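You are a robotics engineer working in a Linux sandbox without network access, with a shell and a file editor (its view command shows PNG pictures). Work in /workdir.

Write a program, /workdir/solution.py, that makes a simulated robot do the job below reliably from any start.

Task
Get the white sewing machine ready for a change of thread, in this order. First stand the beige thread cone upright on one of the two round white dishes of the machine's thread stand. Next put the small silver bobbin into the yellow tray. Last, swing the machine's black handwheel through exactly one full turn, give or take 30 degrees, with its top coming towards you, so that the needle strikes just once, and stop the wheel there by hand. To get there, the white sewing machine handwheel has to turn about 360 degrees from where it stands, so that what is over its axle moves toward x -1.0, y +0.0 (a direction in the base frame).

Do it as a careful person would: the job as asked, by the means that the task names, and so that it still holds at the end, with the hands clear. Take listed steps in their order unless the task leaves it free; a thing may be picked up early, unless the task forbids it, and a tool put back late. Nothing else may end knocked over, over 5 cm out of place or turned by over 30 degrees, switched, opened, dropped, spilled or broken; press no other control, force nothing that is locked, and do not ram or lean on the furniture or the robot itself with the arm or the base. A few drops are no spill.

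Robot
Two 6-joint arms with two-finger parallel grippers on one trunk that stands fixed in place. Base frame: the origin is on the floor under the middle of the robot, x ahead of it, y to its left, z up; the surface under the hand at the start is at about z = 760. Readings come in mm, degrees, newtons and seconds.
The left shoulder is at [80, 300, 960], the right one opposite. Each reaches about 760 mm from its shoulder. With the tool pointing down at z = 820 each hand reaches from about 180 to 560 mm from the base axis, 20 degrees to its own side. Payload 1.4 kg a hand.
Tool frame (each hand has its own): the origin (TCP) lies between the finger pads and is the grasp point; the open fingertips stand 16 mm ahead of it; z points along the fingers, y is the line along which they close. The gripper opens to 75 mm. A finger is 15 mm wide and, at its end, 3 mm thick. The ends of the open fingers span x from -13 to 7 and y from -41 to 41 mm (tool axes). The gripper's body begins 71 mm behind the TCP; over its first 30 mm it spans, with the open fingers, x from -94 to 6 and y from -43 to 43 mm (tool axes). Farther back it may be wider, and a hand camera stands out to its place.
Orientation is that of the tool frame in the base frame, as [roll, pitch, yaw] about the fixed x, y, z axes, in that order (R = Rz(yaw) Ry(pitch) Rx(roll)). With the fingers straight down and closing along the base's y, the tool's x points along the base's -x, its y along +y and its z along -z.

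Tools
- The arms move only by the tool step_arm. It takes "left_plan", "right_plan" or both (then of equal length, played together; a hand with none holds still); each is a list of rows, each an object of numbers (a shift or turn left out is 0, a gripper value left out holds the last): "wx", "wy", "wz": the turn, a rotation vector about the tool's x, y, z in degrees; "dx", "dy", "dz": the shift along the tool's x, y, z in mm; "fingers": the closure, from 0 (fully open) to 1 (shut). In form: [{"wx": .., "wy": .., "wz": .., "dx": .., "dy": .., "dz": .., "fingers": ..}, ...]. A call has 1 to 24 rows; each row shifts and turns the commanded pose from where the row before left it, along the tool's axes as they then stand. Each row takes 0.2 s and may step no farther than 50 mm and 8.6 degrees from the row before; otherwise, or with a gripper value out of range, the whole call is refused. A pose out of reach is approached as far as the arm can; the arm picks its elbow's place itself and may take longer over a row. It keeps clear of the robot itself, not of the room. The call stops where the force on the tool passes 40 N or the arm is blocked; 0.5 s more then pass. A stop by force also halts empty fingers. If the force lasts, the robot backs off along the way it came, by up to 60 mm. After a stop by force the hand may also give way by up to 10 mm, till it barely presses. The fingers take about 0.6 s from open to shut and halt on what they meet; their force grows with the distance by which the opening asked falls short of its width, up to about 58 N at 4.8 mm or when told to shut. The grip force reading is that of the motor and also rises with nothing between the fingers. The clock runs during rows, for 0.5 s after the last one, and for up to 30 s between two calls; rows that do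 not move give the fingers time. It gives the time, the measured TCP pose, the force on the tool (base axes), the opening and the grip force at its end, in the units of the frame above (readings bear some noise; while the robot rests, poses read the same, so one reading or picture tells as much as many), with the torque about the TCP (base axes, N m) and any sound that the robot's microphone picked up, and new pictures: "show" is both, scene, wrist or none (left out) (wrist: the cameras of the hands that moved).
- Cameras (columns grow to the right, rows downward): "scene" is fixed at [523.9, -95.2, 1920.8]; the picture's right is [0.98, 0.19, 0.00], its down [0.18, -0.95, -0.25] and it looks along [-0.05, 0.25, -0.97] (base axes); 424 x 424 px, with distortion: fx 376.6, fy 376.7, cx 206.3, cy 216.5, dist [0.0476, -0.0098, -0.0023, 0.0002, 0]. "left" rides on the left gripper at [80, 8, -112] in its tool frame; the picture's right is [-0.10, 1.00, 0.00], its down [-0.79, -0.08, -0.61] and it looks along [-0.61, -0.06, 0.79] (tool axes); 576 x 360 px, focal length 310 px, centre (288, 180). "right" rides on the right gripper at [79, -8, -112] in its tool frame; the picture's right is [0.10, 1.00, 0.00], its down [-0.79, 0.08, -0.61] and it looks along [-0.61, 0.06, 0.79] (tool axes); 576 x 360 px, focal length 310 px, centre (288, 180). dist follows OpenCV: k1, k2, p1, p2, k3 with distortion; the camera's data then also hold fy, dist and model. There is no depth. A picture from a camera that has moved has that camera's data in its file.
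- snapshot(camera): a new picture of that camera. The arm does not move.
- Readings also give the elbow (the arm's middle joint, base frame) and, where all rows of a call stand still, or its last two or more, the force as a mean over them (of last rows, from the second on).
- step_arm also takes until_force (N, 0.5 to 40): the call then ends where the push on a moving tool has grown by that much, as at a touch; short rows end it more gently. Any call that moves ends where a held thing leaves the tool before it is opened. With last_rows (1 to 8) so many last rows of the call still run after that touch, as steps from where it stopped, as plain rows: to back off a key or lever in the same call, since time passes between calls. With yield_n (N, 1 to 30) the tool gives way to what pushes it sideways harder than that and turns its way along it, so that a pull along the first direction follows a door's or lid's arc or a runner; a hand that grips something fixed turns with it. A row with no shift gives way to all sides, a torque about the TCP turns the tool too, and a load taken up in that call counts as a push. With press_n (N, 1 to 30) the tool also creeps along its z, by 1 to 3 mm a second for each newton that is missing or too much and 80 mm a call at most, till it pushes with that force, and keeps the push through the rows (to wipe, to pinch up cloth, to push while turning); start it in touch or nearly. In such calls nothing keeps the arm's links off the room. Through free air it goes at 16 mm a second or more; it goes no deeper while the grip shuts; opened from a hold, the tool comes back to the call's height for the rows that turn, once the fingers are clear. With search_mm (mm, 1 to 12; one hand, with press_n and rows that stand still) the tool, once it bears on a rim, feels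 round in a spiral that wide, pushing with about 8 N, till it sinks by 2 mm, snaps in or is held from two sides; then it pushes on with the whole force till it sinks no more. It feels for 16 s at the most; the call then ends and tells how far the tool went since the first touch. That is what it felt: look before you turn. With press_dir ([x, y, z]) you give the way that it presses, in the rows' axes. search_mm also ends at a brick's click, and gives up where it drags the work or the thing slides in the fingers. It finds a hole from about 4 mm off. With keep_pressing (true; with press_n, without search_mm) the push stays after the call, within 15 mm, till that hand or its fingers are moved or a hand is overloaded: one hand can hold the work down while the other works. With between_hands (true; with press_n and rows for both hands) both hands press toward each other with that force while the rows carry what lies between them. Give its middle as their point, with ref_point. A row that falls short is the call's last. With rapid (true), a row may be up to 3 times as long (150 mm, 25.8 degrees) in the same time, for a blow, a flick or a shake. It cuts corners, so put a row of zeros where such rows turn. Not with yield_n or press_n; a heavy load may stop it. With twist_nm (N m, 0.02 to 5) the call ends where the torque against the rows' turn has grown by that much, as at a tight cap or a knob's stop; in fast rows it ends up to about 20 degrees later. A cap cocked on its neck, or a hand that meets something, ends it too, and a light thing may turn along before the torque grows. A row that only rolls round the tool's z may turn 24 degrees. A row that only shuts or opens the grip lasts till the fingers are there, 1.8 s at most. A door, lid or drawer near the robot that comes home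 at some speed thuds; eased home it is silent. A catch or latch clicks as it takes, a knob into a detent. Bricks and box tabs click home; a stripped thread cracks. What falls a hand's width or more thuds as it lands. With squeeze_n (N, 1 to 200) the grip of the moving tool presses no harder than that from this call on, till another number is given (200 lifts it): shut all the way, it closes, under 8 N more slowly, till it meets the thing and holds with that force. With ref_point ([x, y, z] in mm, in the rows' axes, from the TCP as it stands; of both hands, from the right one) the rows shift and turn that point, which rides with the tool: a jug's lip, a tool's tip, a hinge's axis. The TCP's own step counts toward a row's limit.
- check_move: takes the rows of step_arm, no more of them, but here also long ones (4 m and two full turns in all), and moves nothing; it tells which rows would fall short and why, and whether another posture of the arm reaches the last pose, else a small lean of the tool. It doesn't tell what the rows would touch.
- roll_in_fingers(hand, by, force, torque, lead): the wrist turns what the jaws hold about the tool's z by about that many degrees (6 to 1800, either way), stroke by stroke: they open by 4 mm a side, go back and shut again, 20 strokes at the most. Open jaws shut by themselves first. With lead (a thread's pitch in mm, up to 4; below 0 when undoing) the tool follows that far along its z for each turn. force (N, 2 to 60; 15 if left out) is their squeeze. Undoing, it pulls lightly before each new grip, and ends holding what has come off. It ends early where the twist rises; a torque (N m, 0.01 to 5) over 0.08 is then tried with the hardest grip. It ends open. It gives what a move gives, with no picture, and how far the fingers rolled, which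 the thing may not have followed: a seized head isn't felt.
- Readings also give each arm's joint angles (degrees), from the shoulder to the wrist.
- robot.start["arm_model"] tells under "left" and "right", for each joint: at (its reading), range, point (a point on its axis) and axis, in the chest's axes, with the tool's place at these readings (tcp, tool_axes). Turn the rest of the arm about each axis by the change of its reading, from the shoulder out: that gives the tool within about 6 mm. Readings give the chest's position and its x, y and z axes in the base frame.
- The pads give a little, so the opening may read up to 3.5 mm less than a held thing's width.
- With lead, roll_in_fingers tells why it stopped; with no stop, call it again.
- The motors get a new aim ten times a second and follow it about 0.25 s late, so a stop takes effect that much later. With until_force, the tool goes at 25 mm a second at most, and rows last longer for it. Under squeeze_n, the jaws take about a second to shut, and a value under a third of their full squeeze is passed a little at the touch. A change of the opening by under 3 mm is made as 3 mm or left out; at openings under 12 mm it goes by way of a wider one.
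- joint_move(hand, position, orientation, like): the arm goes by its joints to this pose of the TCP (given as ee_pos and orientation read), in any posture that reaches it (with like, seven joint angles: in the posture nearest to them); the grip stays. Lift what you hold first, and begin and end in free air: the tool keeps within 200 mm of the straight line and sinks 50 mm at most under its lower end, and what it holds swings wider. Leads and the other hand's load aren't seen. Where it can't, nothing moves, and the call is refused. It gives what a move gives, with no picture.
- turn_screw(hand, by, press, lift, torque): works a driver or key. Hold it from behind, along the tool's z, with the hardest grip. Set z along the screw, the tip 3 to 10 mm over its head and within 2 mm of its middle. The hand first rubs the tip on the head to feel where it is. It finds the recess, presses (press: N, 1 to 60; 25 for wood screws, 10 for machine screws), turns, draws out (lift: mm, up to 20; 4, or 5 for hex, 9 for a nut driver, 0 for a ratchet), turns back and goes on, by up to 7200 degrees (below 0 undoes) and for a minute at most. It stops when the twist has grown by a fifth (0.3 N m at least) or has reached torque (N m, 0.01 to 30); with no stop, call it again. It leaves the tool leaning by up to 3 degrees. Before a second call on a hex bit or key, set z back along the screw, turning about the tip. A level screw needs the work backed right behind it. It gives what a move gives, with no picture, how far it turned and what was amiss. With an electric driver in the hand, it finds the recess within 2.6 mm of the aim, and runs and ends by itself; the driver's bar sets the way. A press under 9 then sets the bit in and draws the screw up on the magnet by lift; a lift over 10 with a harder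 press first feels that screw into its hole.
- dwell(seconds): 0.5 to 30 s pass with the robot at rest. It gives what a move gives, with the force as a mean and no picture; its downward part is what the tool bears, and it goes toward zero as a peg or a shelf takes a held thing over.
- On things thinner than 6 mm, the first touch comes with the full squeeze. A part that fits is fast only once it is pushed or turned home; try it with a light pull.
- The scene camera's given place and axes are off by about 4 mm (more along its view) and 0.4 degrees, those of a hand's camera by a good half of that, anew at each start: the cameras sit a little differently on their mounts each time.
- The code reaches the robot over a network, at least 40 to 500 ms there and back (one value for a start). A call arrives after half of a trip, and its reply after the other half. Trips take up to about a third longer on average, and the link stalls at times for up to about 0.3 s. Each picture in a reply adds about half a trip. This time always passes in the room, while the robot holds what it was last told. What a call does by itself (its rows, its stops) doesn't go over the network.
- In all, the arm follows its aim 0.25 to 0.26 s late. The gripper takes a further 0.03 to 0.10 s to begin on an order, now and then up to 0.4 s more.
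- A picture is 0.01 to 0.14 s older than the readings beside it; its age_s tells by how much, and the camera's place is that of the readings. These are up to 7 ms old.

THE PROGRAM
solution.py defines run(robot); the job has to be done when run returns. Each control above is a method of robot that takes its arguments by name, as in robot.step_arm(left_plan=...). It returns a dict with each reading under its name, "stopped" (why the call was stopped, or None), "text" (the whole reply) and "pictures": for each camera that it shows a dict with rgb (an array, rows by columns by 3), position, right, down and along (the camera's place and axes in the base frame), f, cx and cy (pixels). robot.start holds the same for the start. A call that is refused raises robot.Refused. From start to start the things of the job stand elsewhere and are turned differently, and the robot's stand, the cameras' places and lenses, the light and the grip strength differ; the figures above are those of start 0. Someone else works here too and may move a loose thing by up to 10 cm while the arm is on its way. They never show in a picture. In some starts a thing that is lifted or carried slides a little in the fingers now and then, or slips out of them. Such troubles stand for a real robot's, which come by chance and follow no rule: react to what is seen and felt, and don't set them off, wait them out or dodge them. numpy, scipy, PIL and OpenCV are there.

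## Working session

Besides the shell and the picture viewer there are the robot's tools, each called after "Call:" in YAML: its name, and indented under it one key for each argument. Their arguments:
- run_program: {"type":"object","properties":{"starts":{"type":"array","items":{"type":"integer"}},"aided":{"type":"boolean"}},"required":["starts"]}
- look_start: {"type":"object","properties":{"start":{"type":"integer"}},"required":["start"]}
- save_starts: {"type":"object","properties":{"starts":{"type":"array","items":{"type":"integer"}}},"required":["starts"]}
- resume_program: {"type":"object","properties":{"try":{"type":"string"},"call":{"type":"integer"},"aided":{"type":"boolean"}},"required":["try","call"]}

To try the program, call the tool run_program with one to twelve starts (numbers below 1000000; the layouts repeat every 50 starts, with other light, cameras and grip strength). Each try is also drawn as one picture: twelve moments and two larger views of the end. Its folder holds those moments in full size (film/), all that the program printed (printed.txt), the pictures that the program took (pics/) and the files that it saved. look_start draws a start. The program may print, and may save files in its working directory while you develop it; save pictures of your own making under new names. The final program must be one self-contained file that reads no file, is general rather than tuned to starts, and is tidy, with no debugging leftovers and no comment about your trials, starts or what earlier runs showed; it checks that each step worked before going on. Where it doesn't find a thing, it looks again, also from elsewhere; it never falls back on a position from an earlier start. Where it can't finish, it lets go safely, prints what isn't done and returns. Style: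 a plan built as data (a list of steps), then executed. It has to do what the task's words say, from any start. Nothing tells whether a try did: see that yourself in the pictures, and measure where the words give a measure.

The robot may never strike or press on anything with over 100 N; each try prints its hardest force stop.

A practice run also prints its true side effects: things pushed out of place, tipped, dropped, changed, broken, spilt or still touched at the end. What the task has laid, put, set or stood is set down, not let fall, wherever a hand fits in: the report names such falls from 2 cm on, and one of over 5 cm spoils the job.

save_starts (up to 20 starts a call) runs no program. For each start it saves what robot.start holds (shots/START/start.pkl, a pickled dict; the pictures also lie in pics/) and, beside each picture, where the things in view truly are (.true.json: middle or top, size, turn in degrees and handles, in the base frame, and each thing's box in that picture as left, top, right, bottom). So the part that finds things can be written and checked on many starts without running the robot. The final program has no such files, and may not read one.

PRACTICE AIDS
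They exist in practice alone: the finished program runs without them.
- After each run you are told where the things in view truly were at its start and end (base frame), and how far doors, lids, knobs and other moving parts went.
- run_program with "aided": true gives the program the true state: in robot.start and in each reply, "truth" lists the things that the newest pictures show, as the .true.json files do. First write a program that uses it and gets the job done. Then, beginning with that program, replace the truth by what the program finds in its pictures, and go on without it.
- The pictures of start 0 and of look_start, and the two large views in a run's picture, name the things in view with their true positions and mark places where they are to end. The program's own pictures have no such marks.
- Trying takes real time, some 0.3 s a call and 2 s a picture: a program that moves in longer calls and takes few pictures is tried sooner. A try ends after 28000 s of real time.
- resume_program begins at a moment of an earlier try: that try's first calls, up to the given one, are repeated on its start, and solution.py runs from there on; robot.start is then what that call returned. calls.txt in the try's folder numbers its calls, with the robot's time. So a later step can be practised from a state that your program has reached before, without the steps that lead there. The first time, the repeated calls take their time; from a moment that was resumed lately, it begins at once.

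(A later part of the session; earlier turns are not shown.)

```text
truly, at the start (base frame, mm): thread cone middle [548.0, -143.0, 853.0], turned 108.0 degrees; white sewing machine thread stand top [715.0, -70.0, 966.0], turned -90.0 degrees; bobbin middle [268.0, -102.0, 785.0], turned -29.0 degrees; finished tray top [290.0, 130.0, 783.0], turned 90.0 degrees; white sewing machine handwheel middle [485.0, 101.0, 1005.0], turned to -0.0 degrees (shut 0.0, open 360.0); thread cone middle [330.0, -320.0, 845.0], turned 177.0 degrees; oil can middle [450.0, -450.0, 853.0], turned 130.0 degrees; seam tape roll middle [500.0, -330.0, 766.0], turned 90.0 degrees; white sewing machine bobbin cover middle [485.0, 403.0, 799.0], slid to 0.0 (shut 0.0, open 70.0); white sewing machine reverse lever middle [407.0, 198.0, 855.0], turned to 0.0 degrees (shut 0.0, open 30.0); white sewing machine stitch dial middle [415.0, 185.0, 930.0], turned to 90.0 degrees (shut 0.0, open 180.0); white sewing machine foot lifter middle [446.0, 565.0, 912.0], turned to -0.0 degrees (shut 0.0, open 60.0); thread cone middle [650.0, -350.0, 833.0], turned 27.0 degrees; parts tray middle [290.0, 130.0, 789.0], turned 90.0 degrees; thread cone middle [630.0, -470.0, 833.0], turned -179.0 degrees; cross screwdriver middle [670.0, -265.0, 772.0], turned -180.0 degrees
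truly, at the end (base frame, mm): thread cone middle [703.0, -159.0, 1039.0], turned 145.0 degrees; white sewing machine thread stand top [715.0, -70.0, 966.0], turned -90.0 degrees; bobbin middle [292.0, 126.0, 789.0], turned 63.0 degrees; finished tray top [292.0, 123.0, 783.0], turned 90.0 degrees; white sewing machine handwheel middle [485.0, 101.0, 1005.0], turned to 362.9 degrees (shut 0.0, open 360.0); thread cone middle [330.0, -320.0, 845.0], turned 177.0 degrees; oil can middle [450.0, -450.0, 853.0], turned 130.0 degrees; white sewing machine foot lifter middle [446.0, 565.0, 912.0], turned to -0.0 degrees (shut 0.0, open 60.0); seam tape roll middle [500.0, -330.0, 766.0], turned 90.0 degrees; white sewing machine presser foot middle [493.0, 510.0, 831.0], slid to -0.0 (shut 0.0, open 18.0); notepad middle [370.0, -590.0, 764.0], turned 100.0 degrees; white sewing machine stitch dial middle [415.0, 185.0, 930.0], turned to 90.0 degrees (shut 0.0, open 180.0); white sewing machine bobbin cover middle [485.0, 403.0, 799.0], slid to 0.0 (shut 0.0, open 70.0); white sewing machine reverse lever middle [407.0, 198.0, 855.0], turned to 0.0 degrees (shut 0.0, open 30.0); parts tray middle [292.0, 123.0, 789.0], turned 90.0 degrees; thread cone middle [650.0, -350.0, 833.0], turned 27.0 degrees
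truly, parts that move: white sewing machine handwheel turns from 0 (shut) to 360 (open) degrees: -0 at the start, -0 to 362.9 on the way, 362.9 at the end; white sewing machine bobbin cover slides from 0 (shut) to 70 (open) mm: 0 at the start, 0 to 0 on the way, 0 at the end; white sewing machine reverse lever turns from 0 (shut) to 30 (open) degrees: 0 at the start, 0 to 0 on the way, 0 at the end; white sewing machine stitch dial turns from 0 (shut) to 180 (open) degrees: 90 at the start, 90 to 90 on the way, 90 at the end; white sewing machine foot lifter turns from 0 (shut) to 60 (open) degrees: -0 at the start, -0 to -0 on the way, -0 at the end; white sewing machine presser foot slides from 0 (shut) to 18 (open) mm: -0 at the start, -0 to -0 on the way, -0 at the end; white sewing machine table power switch turns from 0 (shut) to 90 (open) degrees: 0 at the start, 0 to 0 on the way, 0 at the end
Done.

start 1573: the program ran to its end; ended at 245 s after 169 calls; force stops 0; side effects: none; picture: runs/072_start1573/film.png
truly, at the start (base frame, mm): thread cone middle [563.0, -167.0, 853.0], turned -10.0 degrees; white sewing machine thread stand top [715.0, -70.0, 966.0], turned -90.0 degrees; bobbin middle [342.0, -67.0, 785.0], turned -104.0 degrees; finished tray top [289.0, 49.0, 783.0], turned -75.0 degrees; white sewing machine handwheel middle [485.0, 101.0, 1005.0], turned to -0.0 degrees (shut 0.0, open 360.0); thread cone middle [330.0, -320.0, 845.0], turned 177.0 degrees; oil can middle [450.0, -450.0, 853.0], turned 130.0 degrees; seam tape roll middle [500.0, -330.0, 766.0], turned 90.0 degrees; white sewing machine bobbin cover middle [485.0, 403.0, 799.0], slid to 0.0 (shut 0.0, open 70.0); white sewing machine reverse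 lever middle [407.0, 198.0, 855.0], turned to 0.0 degrees (shut 0.0, open 30.0); white sewing machine stitch dial middle [415.0, 185.0, 930.0], turned to 90.0 degrees (shut 0.0, open 180.0); thread cone middle [650.0, -350.0, 833.0], turned 27.0 degrees; thread cone middle [630.0, -470.0, 833.0], turned -179.0 degrees; cross screwdriver middle [670.0, -265.0, 772.0], turned -180.0 degrees; notepad middle [370.0, -590.0, 764.0], turned 100.0 degrees; parts tray middle [289.0, 49.0, 789.0], turned -75.0 degrees
truly, at the end (base frame, mm): thread cone middle [710.0, -156.0, 1039.0], turned 13.0 degrees; white sewing machine thread stand top [715.0, -70.0, 966.0], turned -90.0 degrees; bobbin middle [285.0, 47.0, 789.0], turned -17.0 degrees; finished tray top [289.0, 49.0, 783.0], turned -75.0 degrees; white sewing machine handwheel middle [485.0, 101.0, 1005.0], turned to 353.9 degrees (shut 0.0, open 360.0); thread cone middle [330.0, -320.0, 845.0], turned 177.0 degrees; oil can middle [450.0, -450.0, 853.0], turned 130.0 degrees; white sewing machine stitch dial middle [415.0, 185.0, 930.0], turned to 90.0 degrees (shut 0.0, open 180.0); white sewing machine reverse lever middle [407.0, 198.0, 855.0], turned to 0.0 degrees (shut 0.0, open 30.0); seam tape roll middle [500.0, -330.0, 766.0], turned 90.0 degrees; notepad middle [370.0, -590.0, 764.0], turned 100.0 degrees; thread cone middle [650.0, -350.0, 833.0], turned 27.0 degrees; thread cone middle [630.0, -470.0, 833.0], turned -179.0 degrees; parts tray middle [289.0, 49.0, 789.0], turned -75.0 degrees
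truly, parts that move: white sewing machine handwheel turns from 0 (shut) to 360 (open) degrees: -0 at the start, -0 to 353.9 on the way, 353.9 at the end; white sewing machine bobbin cover slides from 0 (shut) to 70 (open) mm: 0 at the start, 0 to 0 on the way, 0 at the end; white sewing machine reverse lever turns from 0 (shut) to 30 (open) degrees: 0 at the start, 0 to 0 on the way, 0 at the end; white sewing machine stitch dial turns from 0 (shut) to 180 (open) degrees: 90 at the start, 90 to 90 on the way, 90 at the end; white sewing machine table power switch turns from 0 (shut) to 90 (open) degrees: 0 at the start, 0 to 0 on the way, 0 at the end
stand the cone on a dish: stopped in row 10 (right hand): the held thing left the tool; the commanded pose is now the measured one
Done.

start 1578: the program ran to its end; ended at 264 s after 146 calls; force stops 0; side effects: none; picture: runs/072_start1578/film.png
truly, at the start (base frame, mm): thread cone middle [625.0, -224.0, 853.0], turned 20.0 degrees; white sewing machine thread stand top [765.0, -120.0, 966.0], turned -90.0 degrees; bobbin middle [431.0, -136.0, 785.0], turned 20.0 degrees; finished tray top [342.0, 198.0, 783.0], turned 92.0 degrees; white sewing machine handwheel middle [535.0, 51.0, 1005.0], turned to -0.0 degrees (shut 0.0, open 360.0); thread cone middle [380.0, -370.0, 845.0], turned 177.0 degrees; parts tray middle [342.0, 198.0, 789.0], turned 92.0 degrees; seam tape roll middle [550.0, -380.0, 766.0], turned 90.0 degrees; oil can middle [500.0, -500.0, 853.0], turned 130.0 degrees; white sewing machine reverse lever middle [457.0, 148.0, 855.0], turned to 0.0 degrees (shut 0.0, open 30.0); white sewing machine stitch dial middle [465.0, 135.0, 930.0], turned to 90.0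 degrees (shut 0.0, open 180.0); thread cone middle [700.0, -400.0, 833.0], turned 27.0 degrees; white sewing machine bobbin cover middle [535.0, 353.0, 799.0], slid to 0.0 (shut 0.0, open 70.0); cross screwdriver middle [720.0, -315.0, 772.0], turned -180.0 degrees; white sewing machine foot lifter middle [496.0, 515.0, 912.0], turned to -0.0 degrees (shut 0.0, open 60.0); thread cone middle [680.0, -520.0, 833.0], turned -179.0 degrees
truly, at the end (base frame, mm): thread cone middle [752.0, -207.0, 1039.0], turned 81.0 degrees; white sewing machine thread stand top [765.0, -120.0, 966.0], turned -90.0 degrees; bobbin middle [344.0, 196.0, 789.0], turned 104.0 degrees; finished tray top [342.0, 198.0, 783.0], turned 92.0 degrees; white sewing machine handwheel middle [535.0, 51.0, 1005.0], turned to 358.8 degrees (shut 0.0, open 360.0); thread cone middle [380.0, -370.0, 845.0], turned 177.0 degrees; oil can middle [500.0, -500.0, 853.0], turned 130.0 degrees; white sewing machine foot lifter middle [496.0, 515.0, 912.0], turned to -0.0 degrees (shut 0.0, open 60.0); seam tape roll middle [550.0, -380.0, 766.0], turned 90.0 degrees; parts tray middle [342.0, 198.0, 789.0], turned 92.0 degrees; white sewing machine presser foot middle [543.0, 460.0, 831.0], slid to -0.0 (shut 0.0, open 18.0); notepad middle [420.0, -640.0, 764.0], turned 100.0 degrees; white sewing machine bobbin cover middle [535.0, 353.0, 799.0], slid to 0.0 (shut 0.0, open 70.0)
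truly, parts that move: white sewing machine handwheel turns from 0 (shut) to 360 (open) degrees: -0 at the start, -0 to 358.8 on the way, 358.8 at the end; white sewing machine reverse lever turns from 0 (shut) to 30 (open) degrees: 0 at the start, 0 to 0 on the way, 0 at the end; white sewing machine stitch dial turns from 0 (shut) to 180 (open) degrees: 90 at the start, 90 to 90 on the way, 90 at the end; white sewing machine bobbin cover slides from 0 (shut) to 70 (open) mm: 0 at the start, 0 to 0 on the way, 0 at the end; white sewing machine foot lifter turns from 0 (shut) to 60 (open) degrees: -0 at the start, -0 to -0 on the way, -0 at the end; white sewing machine table power switch turns from 0 (shut) to 90 (open) degrees: 0 at the start, 0 to 0 on the way, 0 at the end; white sewing machine presser foot slides from 0 (shut) to 18 (open) mm: -0 at the start, -0 to -0 on the way, -0 at the end
pick up the bobbin: the bobbin is not where it seemed to be
Done.

start 1580: the program ran to its end; ended at 212 s after 143 calls; force stops 0; side effects: none; picture: runs/072_start1580/film.png
truly, at the start (base frame, mm): thread cone middle [527.0, -134.0, 853.0], turned 144.0 degrees; white sewing machine thread stand top [715.0, -70.0, 966.0], turned -90.0 degrees; bobbin middle [331.0, -100.0, 785.0], turned 38.0 degrees; finished tray top [277.0, 62.0, 783.0], turned 112.0 degrees; white sewing machine handwheel middle [485.0, 101.0, 1005.0], turned to -0.0 degrees (shut 0.0, open 360.0); thread cone middle [330.0, -320.0, 845.0], turned 177.0 degrees; oil can middle [450.0, -450.0, 853.0], turned 130.0 degrees; seam tape roll middle [500.0, -330.0, 766.0], turned 90.0 degrees; white sewing machine bobbin cover middle [485.0, 403.0, 799.0], slid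 to 0.0 (shut 0.0, open 70.0); white sewing machine reverse lever middle [407.0, 198.0, 855.0], turned to 0.0 degrees (shut 0.0, open 30.0); white sewing machine stitch dial middle [415.0, 185.0, 930.0], turned to 90.0 degrees (shut 0.0, open 180.0); white sewing machine foot lifter middle [446.0, 565.0, 912.0], turned to -0.0 degrees (shut 0.0, open 60.0); thread cone middle [650.0, -350.0, 833.0], turned 27.0 degrees; thread cone middle [630.0, -470.0, 833.0], turned -179.0 degrees; cross screwdriver middle [670.0, -265.0, 772.0], turned -180.0 degrees; notepad middle [370.0, -590.0, 764.0], turned 100.0 degrees
truly, at the end (base frame, mm): thread cone middle [711.0, -155.0, 1039.0], turned 163.0 degrees; white sewing machine thread stand top [715.0, -70.0, 966.0], turned -90.0 degrees; bobbin middle [277.0, 63.0, 789.0], turned 69.0 degrees; finished tray top [277.0, 62.0, 783.0], turned 112.0 degrees; white sewing machine handwheel middle [485.0, 101.0, 1005.0], turned to 365.3 degrees (shut 0.0, open 360.0); thread cone middle [330.0, -320.0, 845.0], turned 177.0 degrees; oil can middle [450.0, -450.0, 853.0], turned 130.0 degrees; white sewing machine foot lifter middle [446.0, 565.0, 912.0], turned to -0.0 degrees (shut 0.0, open 60.0); seam tape roll middle [500.0, -330.0, 766.0], turned 90.0 degrees; notepad middle [370.0, -590.0, 764.0], turned 100.0 degrees; white sewing machine presser foot middle [493.0, 510.0, 831.0], slid to -0.0 (shut 0.0, open 18.0); white sewing machine stitch dial middle [415.0, 185.0, 930.0], turned to 90.0 degrees (shut 0.0, open 180.0); white sewing machine bobbin cover middle [485.0, 403.0, 799.0], slid to 0.0 (shut 0.0, open 70.0); white sewing machine reverse lever middle [407.0, 198.0, 855.0], turned to 0.0 degrees (shut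 0.0, open 30.0); thread cone middle [650.0, -350.0, 833.0], turned 27.0 degrees; thread cone middle [630.0, -470.0, 833.0], turned -179.0 degrees
truly, parts that move: white sewing machine handwheel turns from 0 (shut) to 360 (open) degrees: -0 at the start, -0 to 365.3 on the way, 365.3 at the end; white sewing machine bobbin cover slides from 0 (shut) to 70 (open) mm: 0 at the start, 0 to 0 on the way, 0 at the end; white sewing machine reverse lever turns from 0 (shut) to 30 (open) degrees: 0 at the start, 0 to 0 on the way, 0 at the end; white sewing machine stitch dial turns from 0 (shut) to 180 (open) degrees: 90 at the start, 90 to 90 on the way, 90 at the end; white sewing machine foot lifter turns from 0 (shut) to 60 (open) degrees: -0 at the start, -0 to -0 on the way, -0 at the end; white sewing machine table power switch turns from 0 (shut) to 90 (open) degrees: 0 at the start, 0 to 0 on the way, 0 at the end; white sewing machine presser foot slides from 0 (shut) to 18 (open) mm: -0 at the start, -0 to -0 on the way, -0 at the end
pick up the bobbin: the bobbin is not where it seemed to be
Done.

start 1583: the program ran to its end; ended at 210 s after 133 calls; force stops 0; side effects: none; picture: runs/072_start1583/film.png
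truly, at the start (base frame, mm): thread cone middle [561.0, -31.0, 853.0], turned -68.0 degrees; white sewing machine thread stand top [765.0, -120.0, 966.0], turned -90.0 degrees; bobbin middle [399.0, -155.0, 785.0], turned 33.0 degrees; finished tray top [338.0, 19.0, 783.0], turned 160.0 degrees; white sewing machine handwheel middle [535.0, 51.0, 1005.0], turned to -0.0 degrees (shut 0.0, open 360.0); seam tape roll middle [550.0, -380.0, 766.0], turned 90.0 degrees; thread cone middle [380.0, -370.0, 845.0], turned 177.0 degrees; oil can middle [500.0, -500.0, 853.0], turned 130.0 degrees; white sewing machine reverse lever middle [457.0, 148.0, 855.0], turned to 0.0 degrees (shut 0.0, open 30.0); white sewing machine stitch dial middle [465.0, 135.0, 930.0], turned to 90.0 degrees (shut 0.0, open 180.0); thread cone middle [700.0, -400.0, 833.0], turned 27.0 degrees; white sewing machine bobbin cover middle [535.0, 353.0, 799.0], slid to 0.0 (shut 0.0, open 70.0); cross screwdriver middle [720.0, -315.0, 772.0], turned -180.0 degrees; white sewing machine foot lifter middle [496.0, 515.0, 912.0], turned to -0.0 degrees (shut 0.0, open 60.0); thread cone middle [680.0, -520.0, 833.0], turned -179.0 degrees; parts tray middle [338.0, 19.0, 789.0], turned 160.0 degrees
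truly, at the end (base frame, mm): thread cone middle [755.0, -206.0, 1039.0], turned -97.0 degrees; white sewing machine thread stand top [765.0, -120.0, 966.0], turned -90.0 degrees; bobbin middle [340.0, 17.0, 789.0], turned 72.0 degrees; finished tray top [338.0, 19.0, 783.0], turned 160.0 degrees; white sewing machine handwheel middle [535.0, 51.0, 1005.0], turned to 354.1 degrees (shut 0.0, open 360.0); thread cone middle [380.0, -370.0, 845.0], turned 177.0 degrees; white sewing machine foot lifter middle [496.0, 515.0, 912.0], turned to -0.0 degrees (shut 0.0, open 60.0); oil can middle [500.0, -500.0, 853.0], turned 130.0 degrees; white sewing machine stitch dial middle [465.0, 135.0, 930.0], turned to 90.0 degrees (shut 0.0, open 180.0); white sewing machine bobbin cover middle [535.0, 353.0, 799.0], slid to 0.0 (shut 0.0, open 70.0); white sewing machine reverse lever middle [457.0, 148.0, 855.0], turned to 0.0 degrees (shut 0.0, open 30.0); seam tape roll middle [550.0, -380.0, 766.0], turned 90.0 degrees; parts tray middle [338.0, 19.0, 789.0], turned 160.0 degrees; notepad middle [420.0, -640.0, 764.0], turned 100.0 degrees
truly, parts that move: white sewing machine handwheel turns from 0 (shut) to 360 (open) degrees: -0 at the start, -0 to 354.1 on the way, 354.1 at the end; white sewing machine reverse lever turns from 0 (shut) to 30 (open) degrees: 0 at the start, 0 to 0 on the way, 0 at the end; white sewing machine stitch dial turns from 0 (shut) to 180 (open) degrees: 90 at the start, 90 to 90 on the way, 90 at the end; white sewing machine bobbin cover slides from 0 (shut) to 70 (open) mm: 0 at the start, 0 to 0 on the way, 0 at the end; white sewing machine foot lifter turns from 0 (shut) to 60 (open) degrees: -0 at the start, -0 to -0 on the way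, -0 at the end; white sewing machine table power switch turns from 0 (shut) to 90 (open) degrees: 0 at the start, 0 to 0 on the way, 0 at the end; white sewing machine presser foot slides from 0 (shut) to 18 (open) mm: -0 at the start, -0 to -0 on the way, -0 at the end
Done.

start 1584: the program ran to its end; ended at 348 s after 234 calls; force stops 0; side effects: none; picture: runs/072_start1584/film.png
truly, at the start (base frame, mm): thread cone middle [554.0, 62.0, 853.0], turned 118.0 degrees; white sewing machine thread stand top [715.0, -70.0, 966.0], turned -90.0 degrees; bobbin middle [377.0, -36.0, 785.0], turned 16.0 degrees; finished tray top [270.0, 210.0, 783.0], turned -75.0 degrees; white sewing machine handwheel middle [485.0, 101.0, 1005.0], turned to -0.0 degrees (shut 0.0, open 360.0); thread cone middle [330.0, -320.0, 845.0], turned 177.0 degrees; oil can middle [450.0, -450.0, 853.0], turned 130.0 degrees; seam tape roll middle [500.0, -330.0, 766.0], turned 90.0 degrees; parts tray middle [270.0, 210.0, 789.0], turned -75.0 degrees; white sewing machine bobbin cover middle [485.0, 403.0, 799.0], slid to 0.0 (shut 0.0, open 70.0); white sewing machine reverse lever middle [407.0, 198.0, 855.0], turned to 0.0 degrees (shut 0.0, open 30.0); white sewing machine stitch dial middle [415.0, 185.0, 930.0], turned to 90.0 degrees (shut 0.0, open 180.0); thread cone middle [650.0, -350.0, 833.0], turned 27.0 degrees; thread cone middle [630.0, -470.0, 833.0], turned -179.0 degrees; cross screwdriver middle [670.0, -265.0, 772.0], turned -180.0 degrees; notepad middle [370.0, -590.0, 764.0], turned 100.0 degrees
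truly, at the end (base frame, mm): thread cone middle [711.0, -155.0, 1039.0], turned 92.0 degrees; white sewing machine thread stand top [715.0, -70.0, 966.0], turned -90.0 degrees; bobbin middle [269.0, 201.0, 789.0], turned 62.0 degrees; finished tray top [269.0, 203.0, 783.0], turned -75.0 degrees; white sewing machine handwheel middle [485.0, 101.0, 1005.0], turned to 352.3 degrees (shut 0.0, open 360.0); thread cone middle [330.0, -320.0, 845.0], turned 177.0 degrees; oil can middle [450.0, -450.0, 853.0], turned 130.0 degrees; white sewing machine stitch dial middle [415.0, 185.0, 930.0], turned to 90.0 degrees (shut 0.0, open 180.0); parts tray middle [269.0, 203.0, 789.0], turned -75.0 degrees; white sewing machine reverse lever middle [407.0, 198.0, 855.0], turned to 0.0 degrees (shut 0.0, open 30.0); white sewing machine bobbin cover middle [485.0, 403.0, 799.0], slid to 0.0 (shut 0.0, open 70.0); seam tape roll middle [500.0, -330.0, 766.0], turned 90.0 degrees; notepad middle [370.0, -590.0, 764.0], turned 100.0 degrees; thread cone middle [650.0, -350.0, 833.0], turned 27.0 degrees; thread cone middle [630.0, -470.0, 833.0], turned -179.0 degrees
truly, parts that move: white sewing machine handwheel turns from 0 (shut) to 360 (open) degrees: -0 at the start, -0 to 352.3 on the way, 352.3 at the end; white sewing machine bobbin cover slides from 0 (shut) to 70 (open) mm: 0 at the start, 0 to 0 on the way, 0 at the end; white sewing machine reverse lever turns from 0 (shut) to 30 (open) degrees: 0 at the start, 0 to 0 on the way, 0 at the end; white sewing machine stitch dial turns from 0 (shut) to 180 (open) degrees: 90 at the start, 90 to 90 on the way, 90 at the end; white sewing machine table power switch turns from 0 (shut) to 90 (open) degrees: 0 at the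 start, 0 to 0 on the way, 0 at the end
stand the cone on a dish: stopped in row 11 (right hand): the held thing left the tool; the commanded pose is now the measured one
pick up the thread cone: stopped in row 5 (right hand): the held thing left the tool; the commanded pose is now the measured one
pick up the bobbin: stopped in row 6 (left hand): the held thing left the tool; the commanded pose is now the measured one
Done.

start 1585: the program ran to its end; ended at 202 s after 128 calls; force stops 0; side effects: none; picture: runs/072_start1585/film.png
truly, at the start (base frame, mm): thread cone middle [523.0, -84.0, 853.0], turned 13.0 degrees; white sewing machine thread stand top [765.0, -120.0, 966.0], turned -90.0 degrees; bobbin middle [312.0, 1.0, 785.0], turned -124.0 degrees; finished tray top [315.0, 196.0, 783.0], turned -97.0 degrees; white sewing machine handwheel middle [535.0, 51.0, 1005.0], turned to -0.0 degrees (shut 0.0, open 360.0); thread cone middle [380.0, -370.0, 845.0], turned 177.0 degrees; seam tape roll middle [550.0, -380.0, 766.0], turned 90.0 degrees; parts tray middle [315.0, 196.0, 789.0], turned -97.0 degrees; oil can middle [500.0, -500.0, 853.0], turned 130.0 degrees; white sewing machine reverse lever middle [457.0, 148.0, 855.0], turned to 0.0 degrees (shut 0.0, open 30.0); white sewing machine stitch dial middle [465.0, 135.0, 930.0], turned to 90.0 degrees (shut 0.0, open 180.0); thread cone middle [700.0, -400.0, 833.0], turned 27.0 degrees; white sewing machine bobbin cover middle [535.0, 353.0, 799.0], slid to 0.0 (shut 0.0, open 70.0); cross screwdriver middle [720.0, -315.0, 772.0], turned -180.0 degrees; white sewing machine foot lifter middle [496.0, 515.0, 912.0], turned to -0.0 degrees (shut 0.0, open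 60.0); thread cone middle [680.0, -520.0, 833.0], turned -179.0 degrees
truly, at the end (base frame, mm): thread cone middle [753.0, -209.0, 1039.0], turned 8.0 degrees; white sewing machine thread stand top [765.0, -120.0, 966.0], turned -90.0 degrees; bobbin middle [318.0, 192.0, 789.0], turned -95.0 degrees; finished tray top [315.0, 196.0, 783.0], turned -97.0 degrees; white sewing machine handwheel middle [535.0, 51.0, 1005.0], turned to 354.2 degrees (shut 0.0, open 360.0); thread cone middle [380.0, -370.0, 845.0], turned 177.0 degrees; white sewing machine foot lifter middle [496.0, 515.0, 912.0], turned to -0.0 degrees (shut 0.0, open 60.0); parts tray middle [315.0, 196.0, 789.0], turned -97.0 degrees; oil can middle [500.0, -500.0, 853.0], turned 130.0 degrees; white sewing machine stitch dial middle [465.0, 135.0, 930.0], turned to 90.0 degrees (shut 0.0, open 180.0); white sewing machine bobbin cover middle [535.0, 353.0, 799.0], slid to 0.0 (shut 0.0, open 70.0); white sewing machine reverse lever middle [457.0, 148.0, 855.0], turned to 0.0 degrees (shut 0.0, open 30.0); seam tape roll middle [550.0, -380.0, 766.0], turned 90.0 degrees; notepad middle [420.0, -640.0, 764.0], turned 100.0 degrees
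truly, parts that move: white sewing machine handwheel turns from 0 (shut) to 360 (open) degrees: -0 at the start, -0 to 354.2 on the way, 354.2 at the end; white sewing machine reverse lever turns from 0 (shut) to 30 (open) degrees: 0 at the start, 0 to 0 on the way, 0 at the end; white sewing machine stitch dial turns from 0 (shut) to 180 (open) degrees: 90 at the start, 90 to 90 on the way, 90 at the end; white sewing machine bobbin cover slides from 0 (shut) to 70 (open) mm: 0 at the start, 0 to 0 on the way, 0 at the end; white sewing machine foot lifter turns from 0 (shut) to 60 (open) degrees: -0 at the start, -0 to -0 on the way, -0 at the end; white sewing machine table power switch turns from 0 (shut) to 90 (open) degrees: 0 at the start, 0 to 0 on the way, 0 at the end
Done.

start 1590: the program ran to its end; ended at 242 s after 151 calls; force stops 0; side effects: none; picture: runs/072_start1590/film.png
truly, at the start (base frame, mm): thread cone middle [492.0, -194.0, 853.0], turned 97.0 degrees; white sewing machine thread stand top [765.0, -220.0, 966.0], turned -90.0 degrees; bobbin middle [366.0, -245.0, 785.0], turned 103.0 degrees; finished tray top [336.0, 5.0, 783.0], turned -84.0 degrees; white sewing machine handwheel middle [535.0, -49.0, 1005.0], turned to -0.0 degrees (shut 0.0, open 360.0); thread cone middle [380.0, -470.0, 845.0], turned 177.0 degrees; white sewing machine foot lifter middle [496.0, 415.0, 912.0], turned to -0.0 degrees (shut 0.0, open 60.0); white sewing machine bobbin cover middle [535.0, 253.0, 799.0], slid to 0.0 (shut 0.0, open 70.0); white sewing machine presser foot middle [543.0, 360.0, 831.0], slid to -0.0 (shut 0.0, open 18.0); seam tape roll middle [550.0, -480.0, 766.0], turned 90.0 degrees; white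 sewing machine table power switch middle [275.0, -130.0, 685.0], turned to 0.0 degrees (shut 0.0, open 90.0); white sewing machine reverse lever middle [457.0, 48.0, 855.0], turned to 0.0 degrees (shut 0.0, open 30.0); oil can middle [500.0, -600.0, 853.0], turned 130.0 degrees; white sewing machine stitch dial middle [465.0, 35.0, 930.0], turned to 90.0 degrees (shut 0.0, open 180.0); parts tray middle [336.0, 5.0, 789.0], turned -84.0 degrees; thread cone middle [700.0, -500.0, 833.0], turned 27.0 degrees
truly, at the end (base frame, mm): thread cone middle [757.0, -311.0, 1039.0], turned 127.0 degrees; white sewing machine thread stand top [765.0, -220.0, 966.0], turned -90.0 degrees; bobbin middle [341.0, 9.0, 789.0], turned 93.0 degrees; finished tray top [336.0, 5.0, 783.0], turned -85.0 degrees; white sewing machine handwheel middle [535.0, -49.0, 1005.0], turned to 353.9 degrees (shut 0.0, open 360.0); thread cone middle [380.0, -470.0, 845.0], turned 177.0 degrees; white sewing machine foot lifter middle [496.0, 415.0, 912.0], turned to -0.0 degrees (shut 0.0, open 60.0); white sewing machine presser foot middle [543.0, 360.0, 831.0], slid to -0.0 (shut 0.0, open 18.0); white sewing machine bobbin cover middle [535.0, 253.0, 799.0], slid to 0.0 (shut 0.0, open 70.0); white sewing machine stitch dial middle [465.0, 35.0, 930.0], turned to 90.0 degrees (shut 0.0, open 180.0); white sewing machine reverse lever middle [457.0, 48.0, 855.0], turned to 0.0 degrees (shut 0.0, open 30.0); oil can middle [500.0, -600.0, 853.0], turned 130.0 degrees; white sewing machine table power switch middle [275.0, -130.0, 685.0], turned to 0.0 degrees (shut 0.0, open 90.0); parts tray middle [336.0, 5.0, 789.0], turned -85.0 degrees; seam tape roll middle [550.0, -480.0, 766.0],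 turned 90.0 degrees
truly, parts that move: white sewing machine handwheel turns from 0 (shut) to 360 (open) degrees: -0 at the start, -0 to 353.9 on the way, 353.9 at the end; white sewing machine foot lifter turns from 0 (shut) to 60 (open) degrees: -0 at the start, -0 to -0 on the way, -0 at the end; white sewing machine bobbin cover slides from 0 (shut) to 70 (open) mm: 0 at the start, 0 to 0 on the way, 0 at the end; white sewing machine presser foot slides from 0 (shut) to 18 (open) mm: -0 at the start, -0 to -0 on the way, -0 at the end; white sewing machine table power switch turns from 0 (shut) to 90 (open) degrees: 0 at the start, 0 to 0 on the way, 0 at the end; white sewing machine reverse lever turns from 0 (shut) to 30 (open) degrees: 0 at the start, 0 to 0 on the way, 0 at the end; white sewing machine stitch dial turns from 0 (shut) to 180 (open) degrees: 90 at the start, 90 to 90 on the way, 90 at the end
pick up the bobbin: the bobbin is not where it seemed to be
Done.

start 1595: the program ran to its end; ended at 203 s after 130 calls; force stops 0; side effects: none; picture: runs/072_start1595/film.png
truly, at the start (base frame, mm): thread cone middle [721.0, -180.0, 853.0], turned -177.0 degrees; white sewing machine thread stand top [739.0, -343.0, 966.0], turned -135.0 degrees; bobbin middle [494.0, -43.0, 785.0], turned 41.0 degrees; finished tray top [653.0, 175.0, 783.0], turned 64.0 degrees; white sewing machine handwheel middle [697.0, -60.0, 1005.0], turned to -0.0 degrees (shut 0.0, open 360.0); thread cone middle [290.0, -247.0, 845.0], turned 132.0 degrees; seam tape roll middle [403.0, -375.0, 766.0], turned 45.0 degrees; oil can middle [283.0, -425.0, 853.0], turned 85.0 degrees; thread cone middle [495.0, -495.0, 833.0],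 turned -18.0 degrees; cross screwdriver middle [569.0, -449.0, 772.0], turned 135.0 degrees; thread cone middle [396.0, -566.0, 833.0], turned 136.0 degrees; parts tray middle [653.0, 175.0, 789.0], turned 64.0 degrees; white sewing machine table power switch middle [456.0, 67.0, 685.0], turned to 0.0 degrees (shut 0.0, open 90.0); notepad middle [127.0, -467.0, 764.0], turned 55.0 degrees; thread cone middle [615.0, -615.0, 845.0], turned 172.0 degrees; white sewing machine reverse lever middle [711.0, 64.0, 855.0], turned to 0.0 degrees (shut 0.0, open 30.0)
truly, at the end (base frame, mm): thread cone middle [686.0, -402.0, 1039.0], turned 163.0 degrees; white sewing machine thread stand top [739.0, -343.0, 966.0], turned -135.0 degrees; bobbin middle [659.0, 178.0, 789.0], turned 59.0 degrees; finished tray top [654.0, 175.0, 783.0], turned 64.0 degrees; white sewing machine handwheel middle [697.0, -60.0, 1005.0], turned to 356.3 degrees (shut 0.0, open 360.0); thread cone middle [290.0, -247.0, 845.0], turned 132.0 degrees; oil can middle [283.0, -425.0, 853.0], turned 85.0 degrees; seam tape roll middle [403.0, -375.0, 766.0], turned 45.0 degrees; notepad middle [127.0, -467.0, 764.0], turned 55.0 degrees; thread cone middle [396.0, -566.0, 833.0], turned 136.0 degrees; thread cone middle [495.0, -495.0, 833.0], turned -18.0 degrees; cross screwdriver middle [569.0, -449.0, 772.0], turned 135.0 degrees; tape measure middle [290.0, -700.0, 793.0], turned 75.0 degrees
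truly, parts that move: white sewing machine handwheel turns from 0 (shut) to 360 (open) degrees: -0 at the start, -0 to 356.3 on the way, 356.3 at the end; white sewing machine table power switch turns from 0 (shut) to 90 (open) degrees: 0 at the start, 0 to 0 on the way, 0 at the end; white sewing machine reverse lever turns from 0 (shut) to 30 (open) degrees: 0 at the start, 0 to 0 on the way, 0 at the end; white sewing machine stitch dial turns from 0 (shut) to 180 (open) degrees: 90 at the start, 90 to 90 on the way, 90 at the end; white sewing machine bobbin cover slides from 0 (shut) to 70 (open) mm: 0 at the start, 0 to 0 on the way, 0 at the end; white sewing machine presser foot slides from 0 (shut) to 18 (open) mm: -0 at the start, -0 to -0 on the way, -0 at the end
Done.
```

View /workdir/runs/072_start1584/film.png

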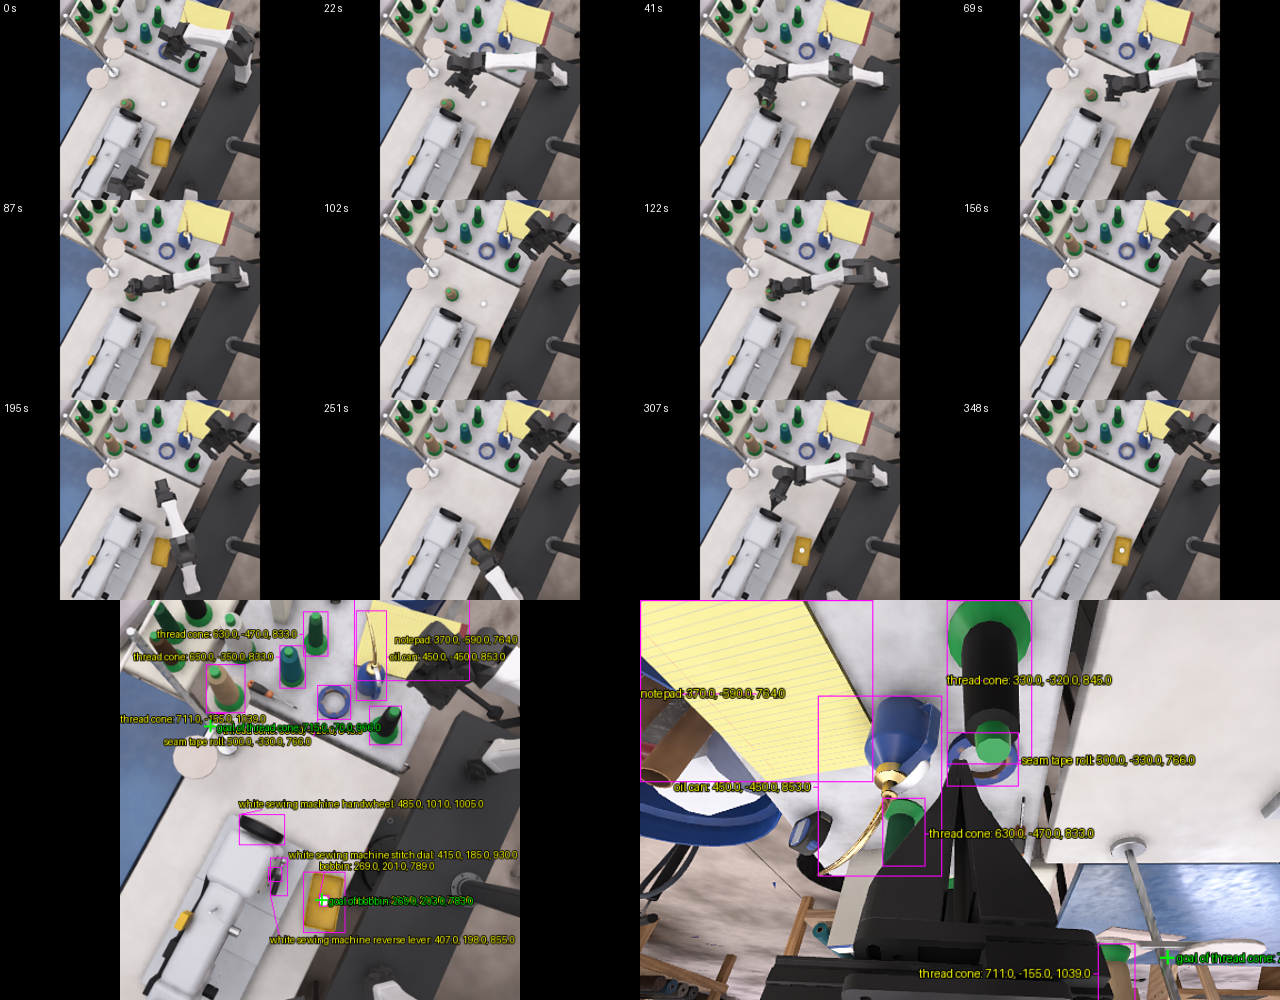

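```bash
cd /workdir; cmp solution.py runs/072_start1584/solution.py && cmp solution.py runs/071_start1472/solution.py && echo "same file as tested"; wc -l solution.py; grep -n -E "^(import|from) " solution.py; grep -n -i -E "DEV|truth|\.note\(|open\(|pickle|harness|trial|__import__|start [0-9]|run [0-9]" solution.py; grep -n "print(" solution.py; python - <<'E'
import ast,re,collections
s=open('solution.py').read();t=ast.parse(s)
names=[n.name for n in ast.walk(t) if isinstance(n,(ast.FunctionDef,ast.ClassDef))]
names+=[x.id for n in t.body if isinstance(n,ast.Assign) for tg in n.targets for x in ast.walk(tg) if isinstance(x,ast.Name)]
c=collections.Counter(re.findall(r'\w+',s))
print('unused:',[n for n in names if c[n]<2 and not n.startswith('__')])
E
grep -h -c "" runs/07[12]_*/printed.txt | tr '\n' ' '; echo; cat runs/07[12]_*/printed.txt | cut -c1-70 | sort | uniq -c
```

```text
same file as tested
1839 solution.py
2:from collections import Counter, namedtuple
3:from functools import cached_property
5:import cv2
6:import numpy as np
7:from scipy import ndimage, spatial, special
8:from scipy.spatial.transform import Rotation
1817:        print(f"{name}: {trouble}")
1839:    print("Not done: " + "; ".join(step.name for step in left if not step.is_done(job)) if left else "Done.")
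unused: []
1 2 1 1 2 1 1 1 2 2 1 1 2 2 2 1 4 1 2 1 
     20 Done.
      1 pick up the bobbin: stopped in row 6 (left hand): the held thing left 
      7 pick up the bobbin: the bobbin is not where it seemed to be
      1 pick up the thread cone: stopped in row 5 (right hand): the held thing
      1 stand the cone on a dish: stopped in row 10 (right hand): the held thi
      1 stand the cone on a dish: stopped in row 11 (right hand): the held thi
```

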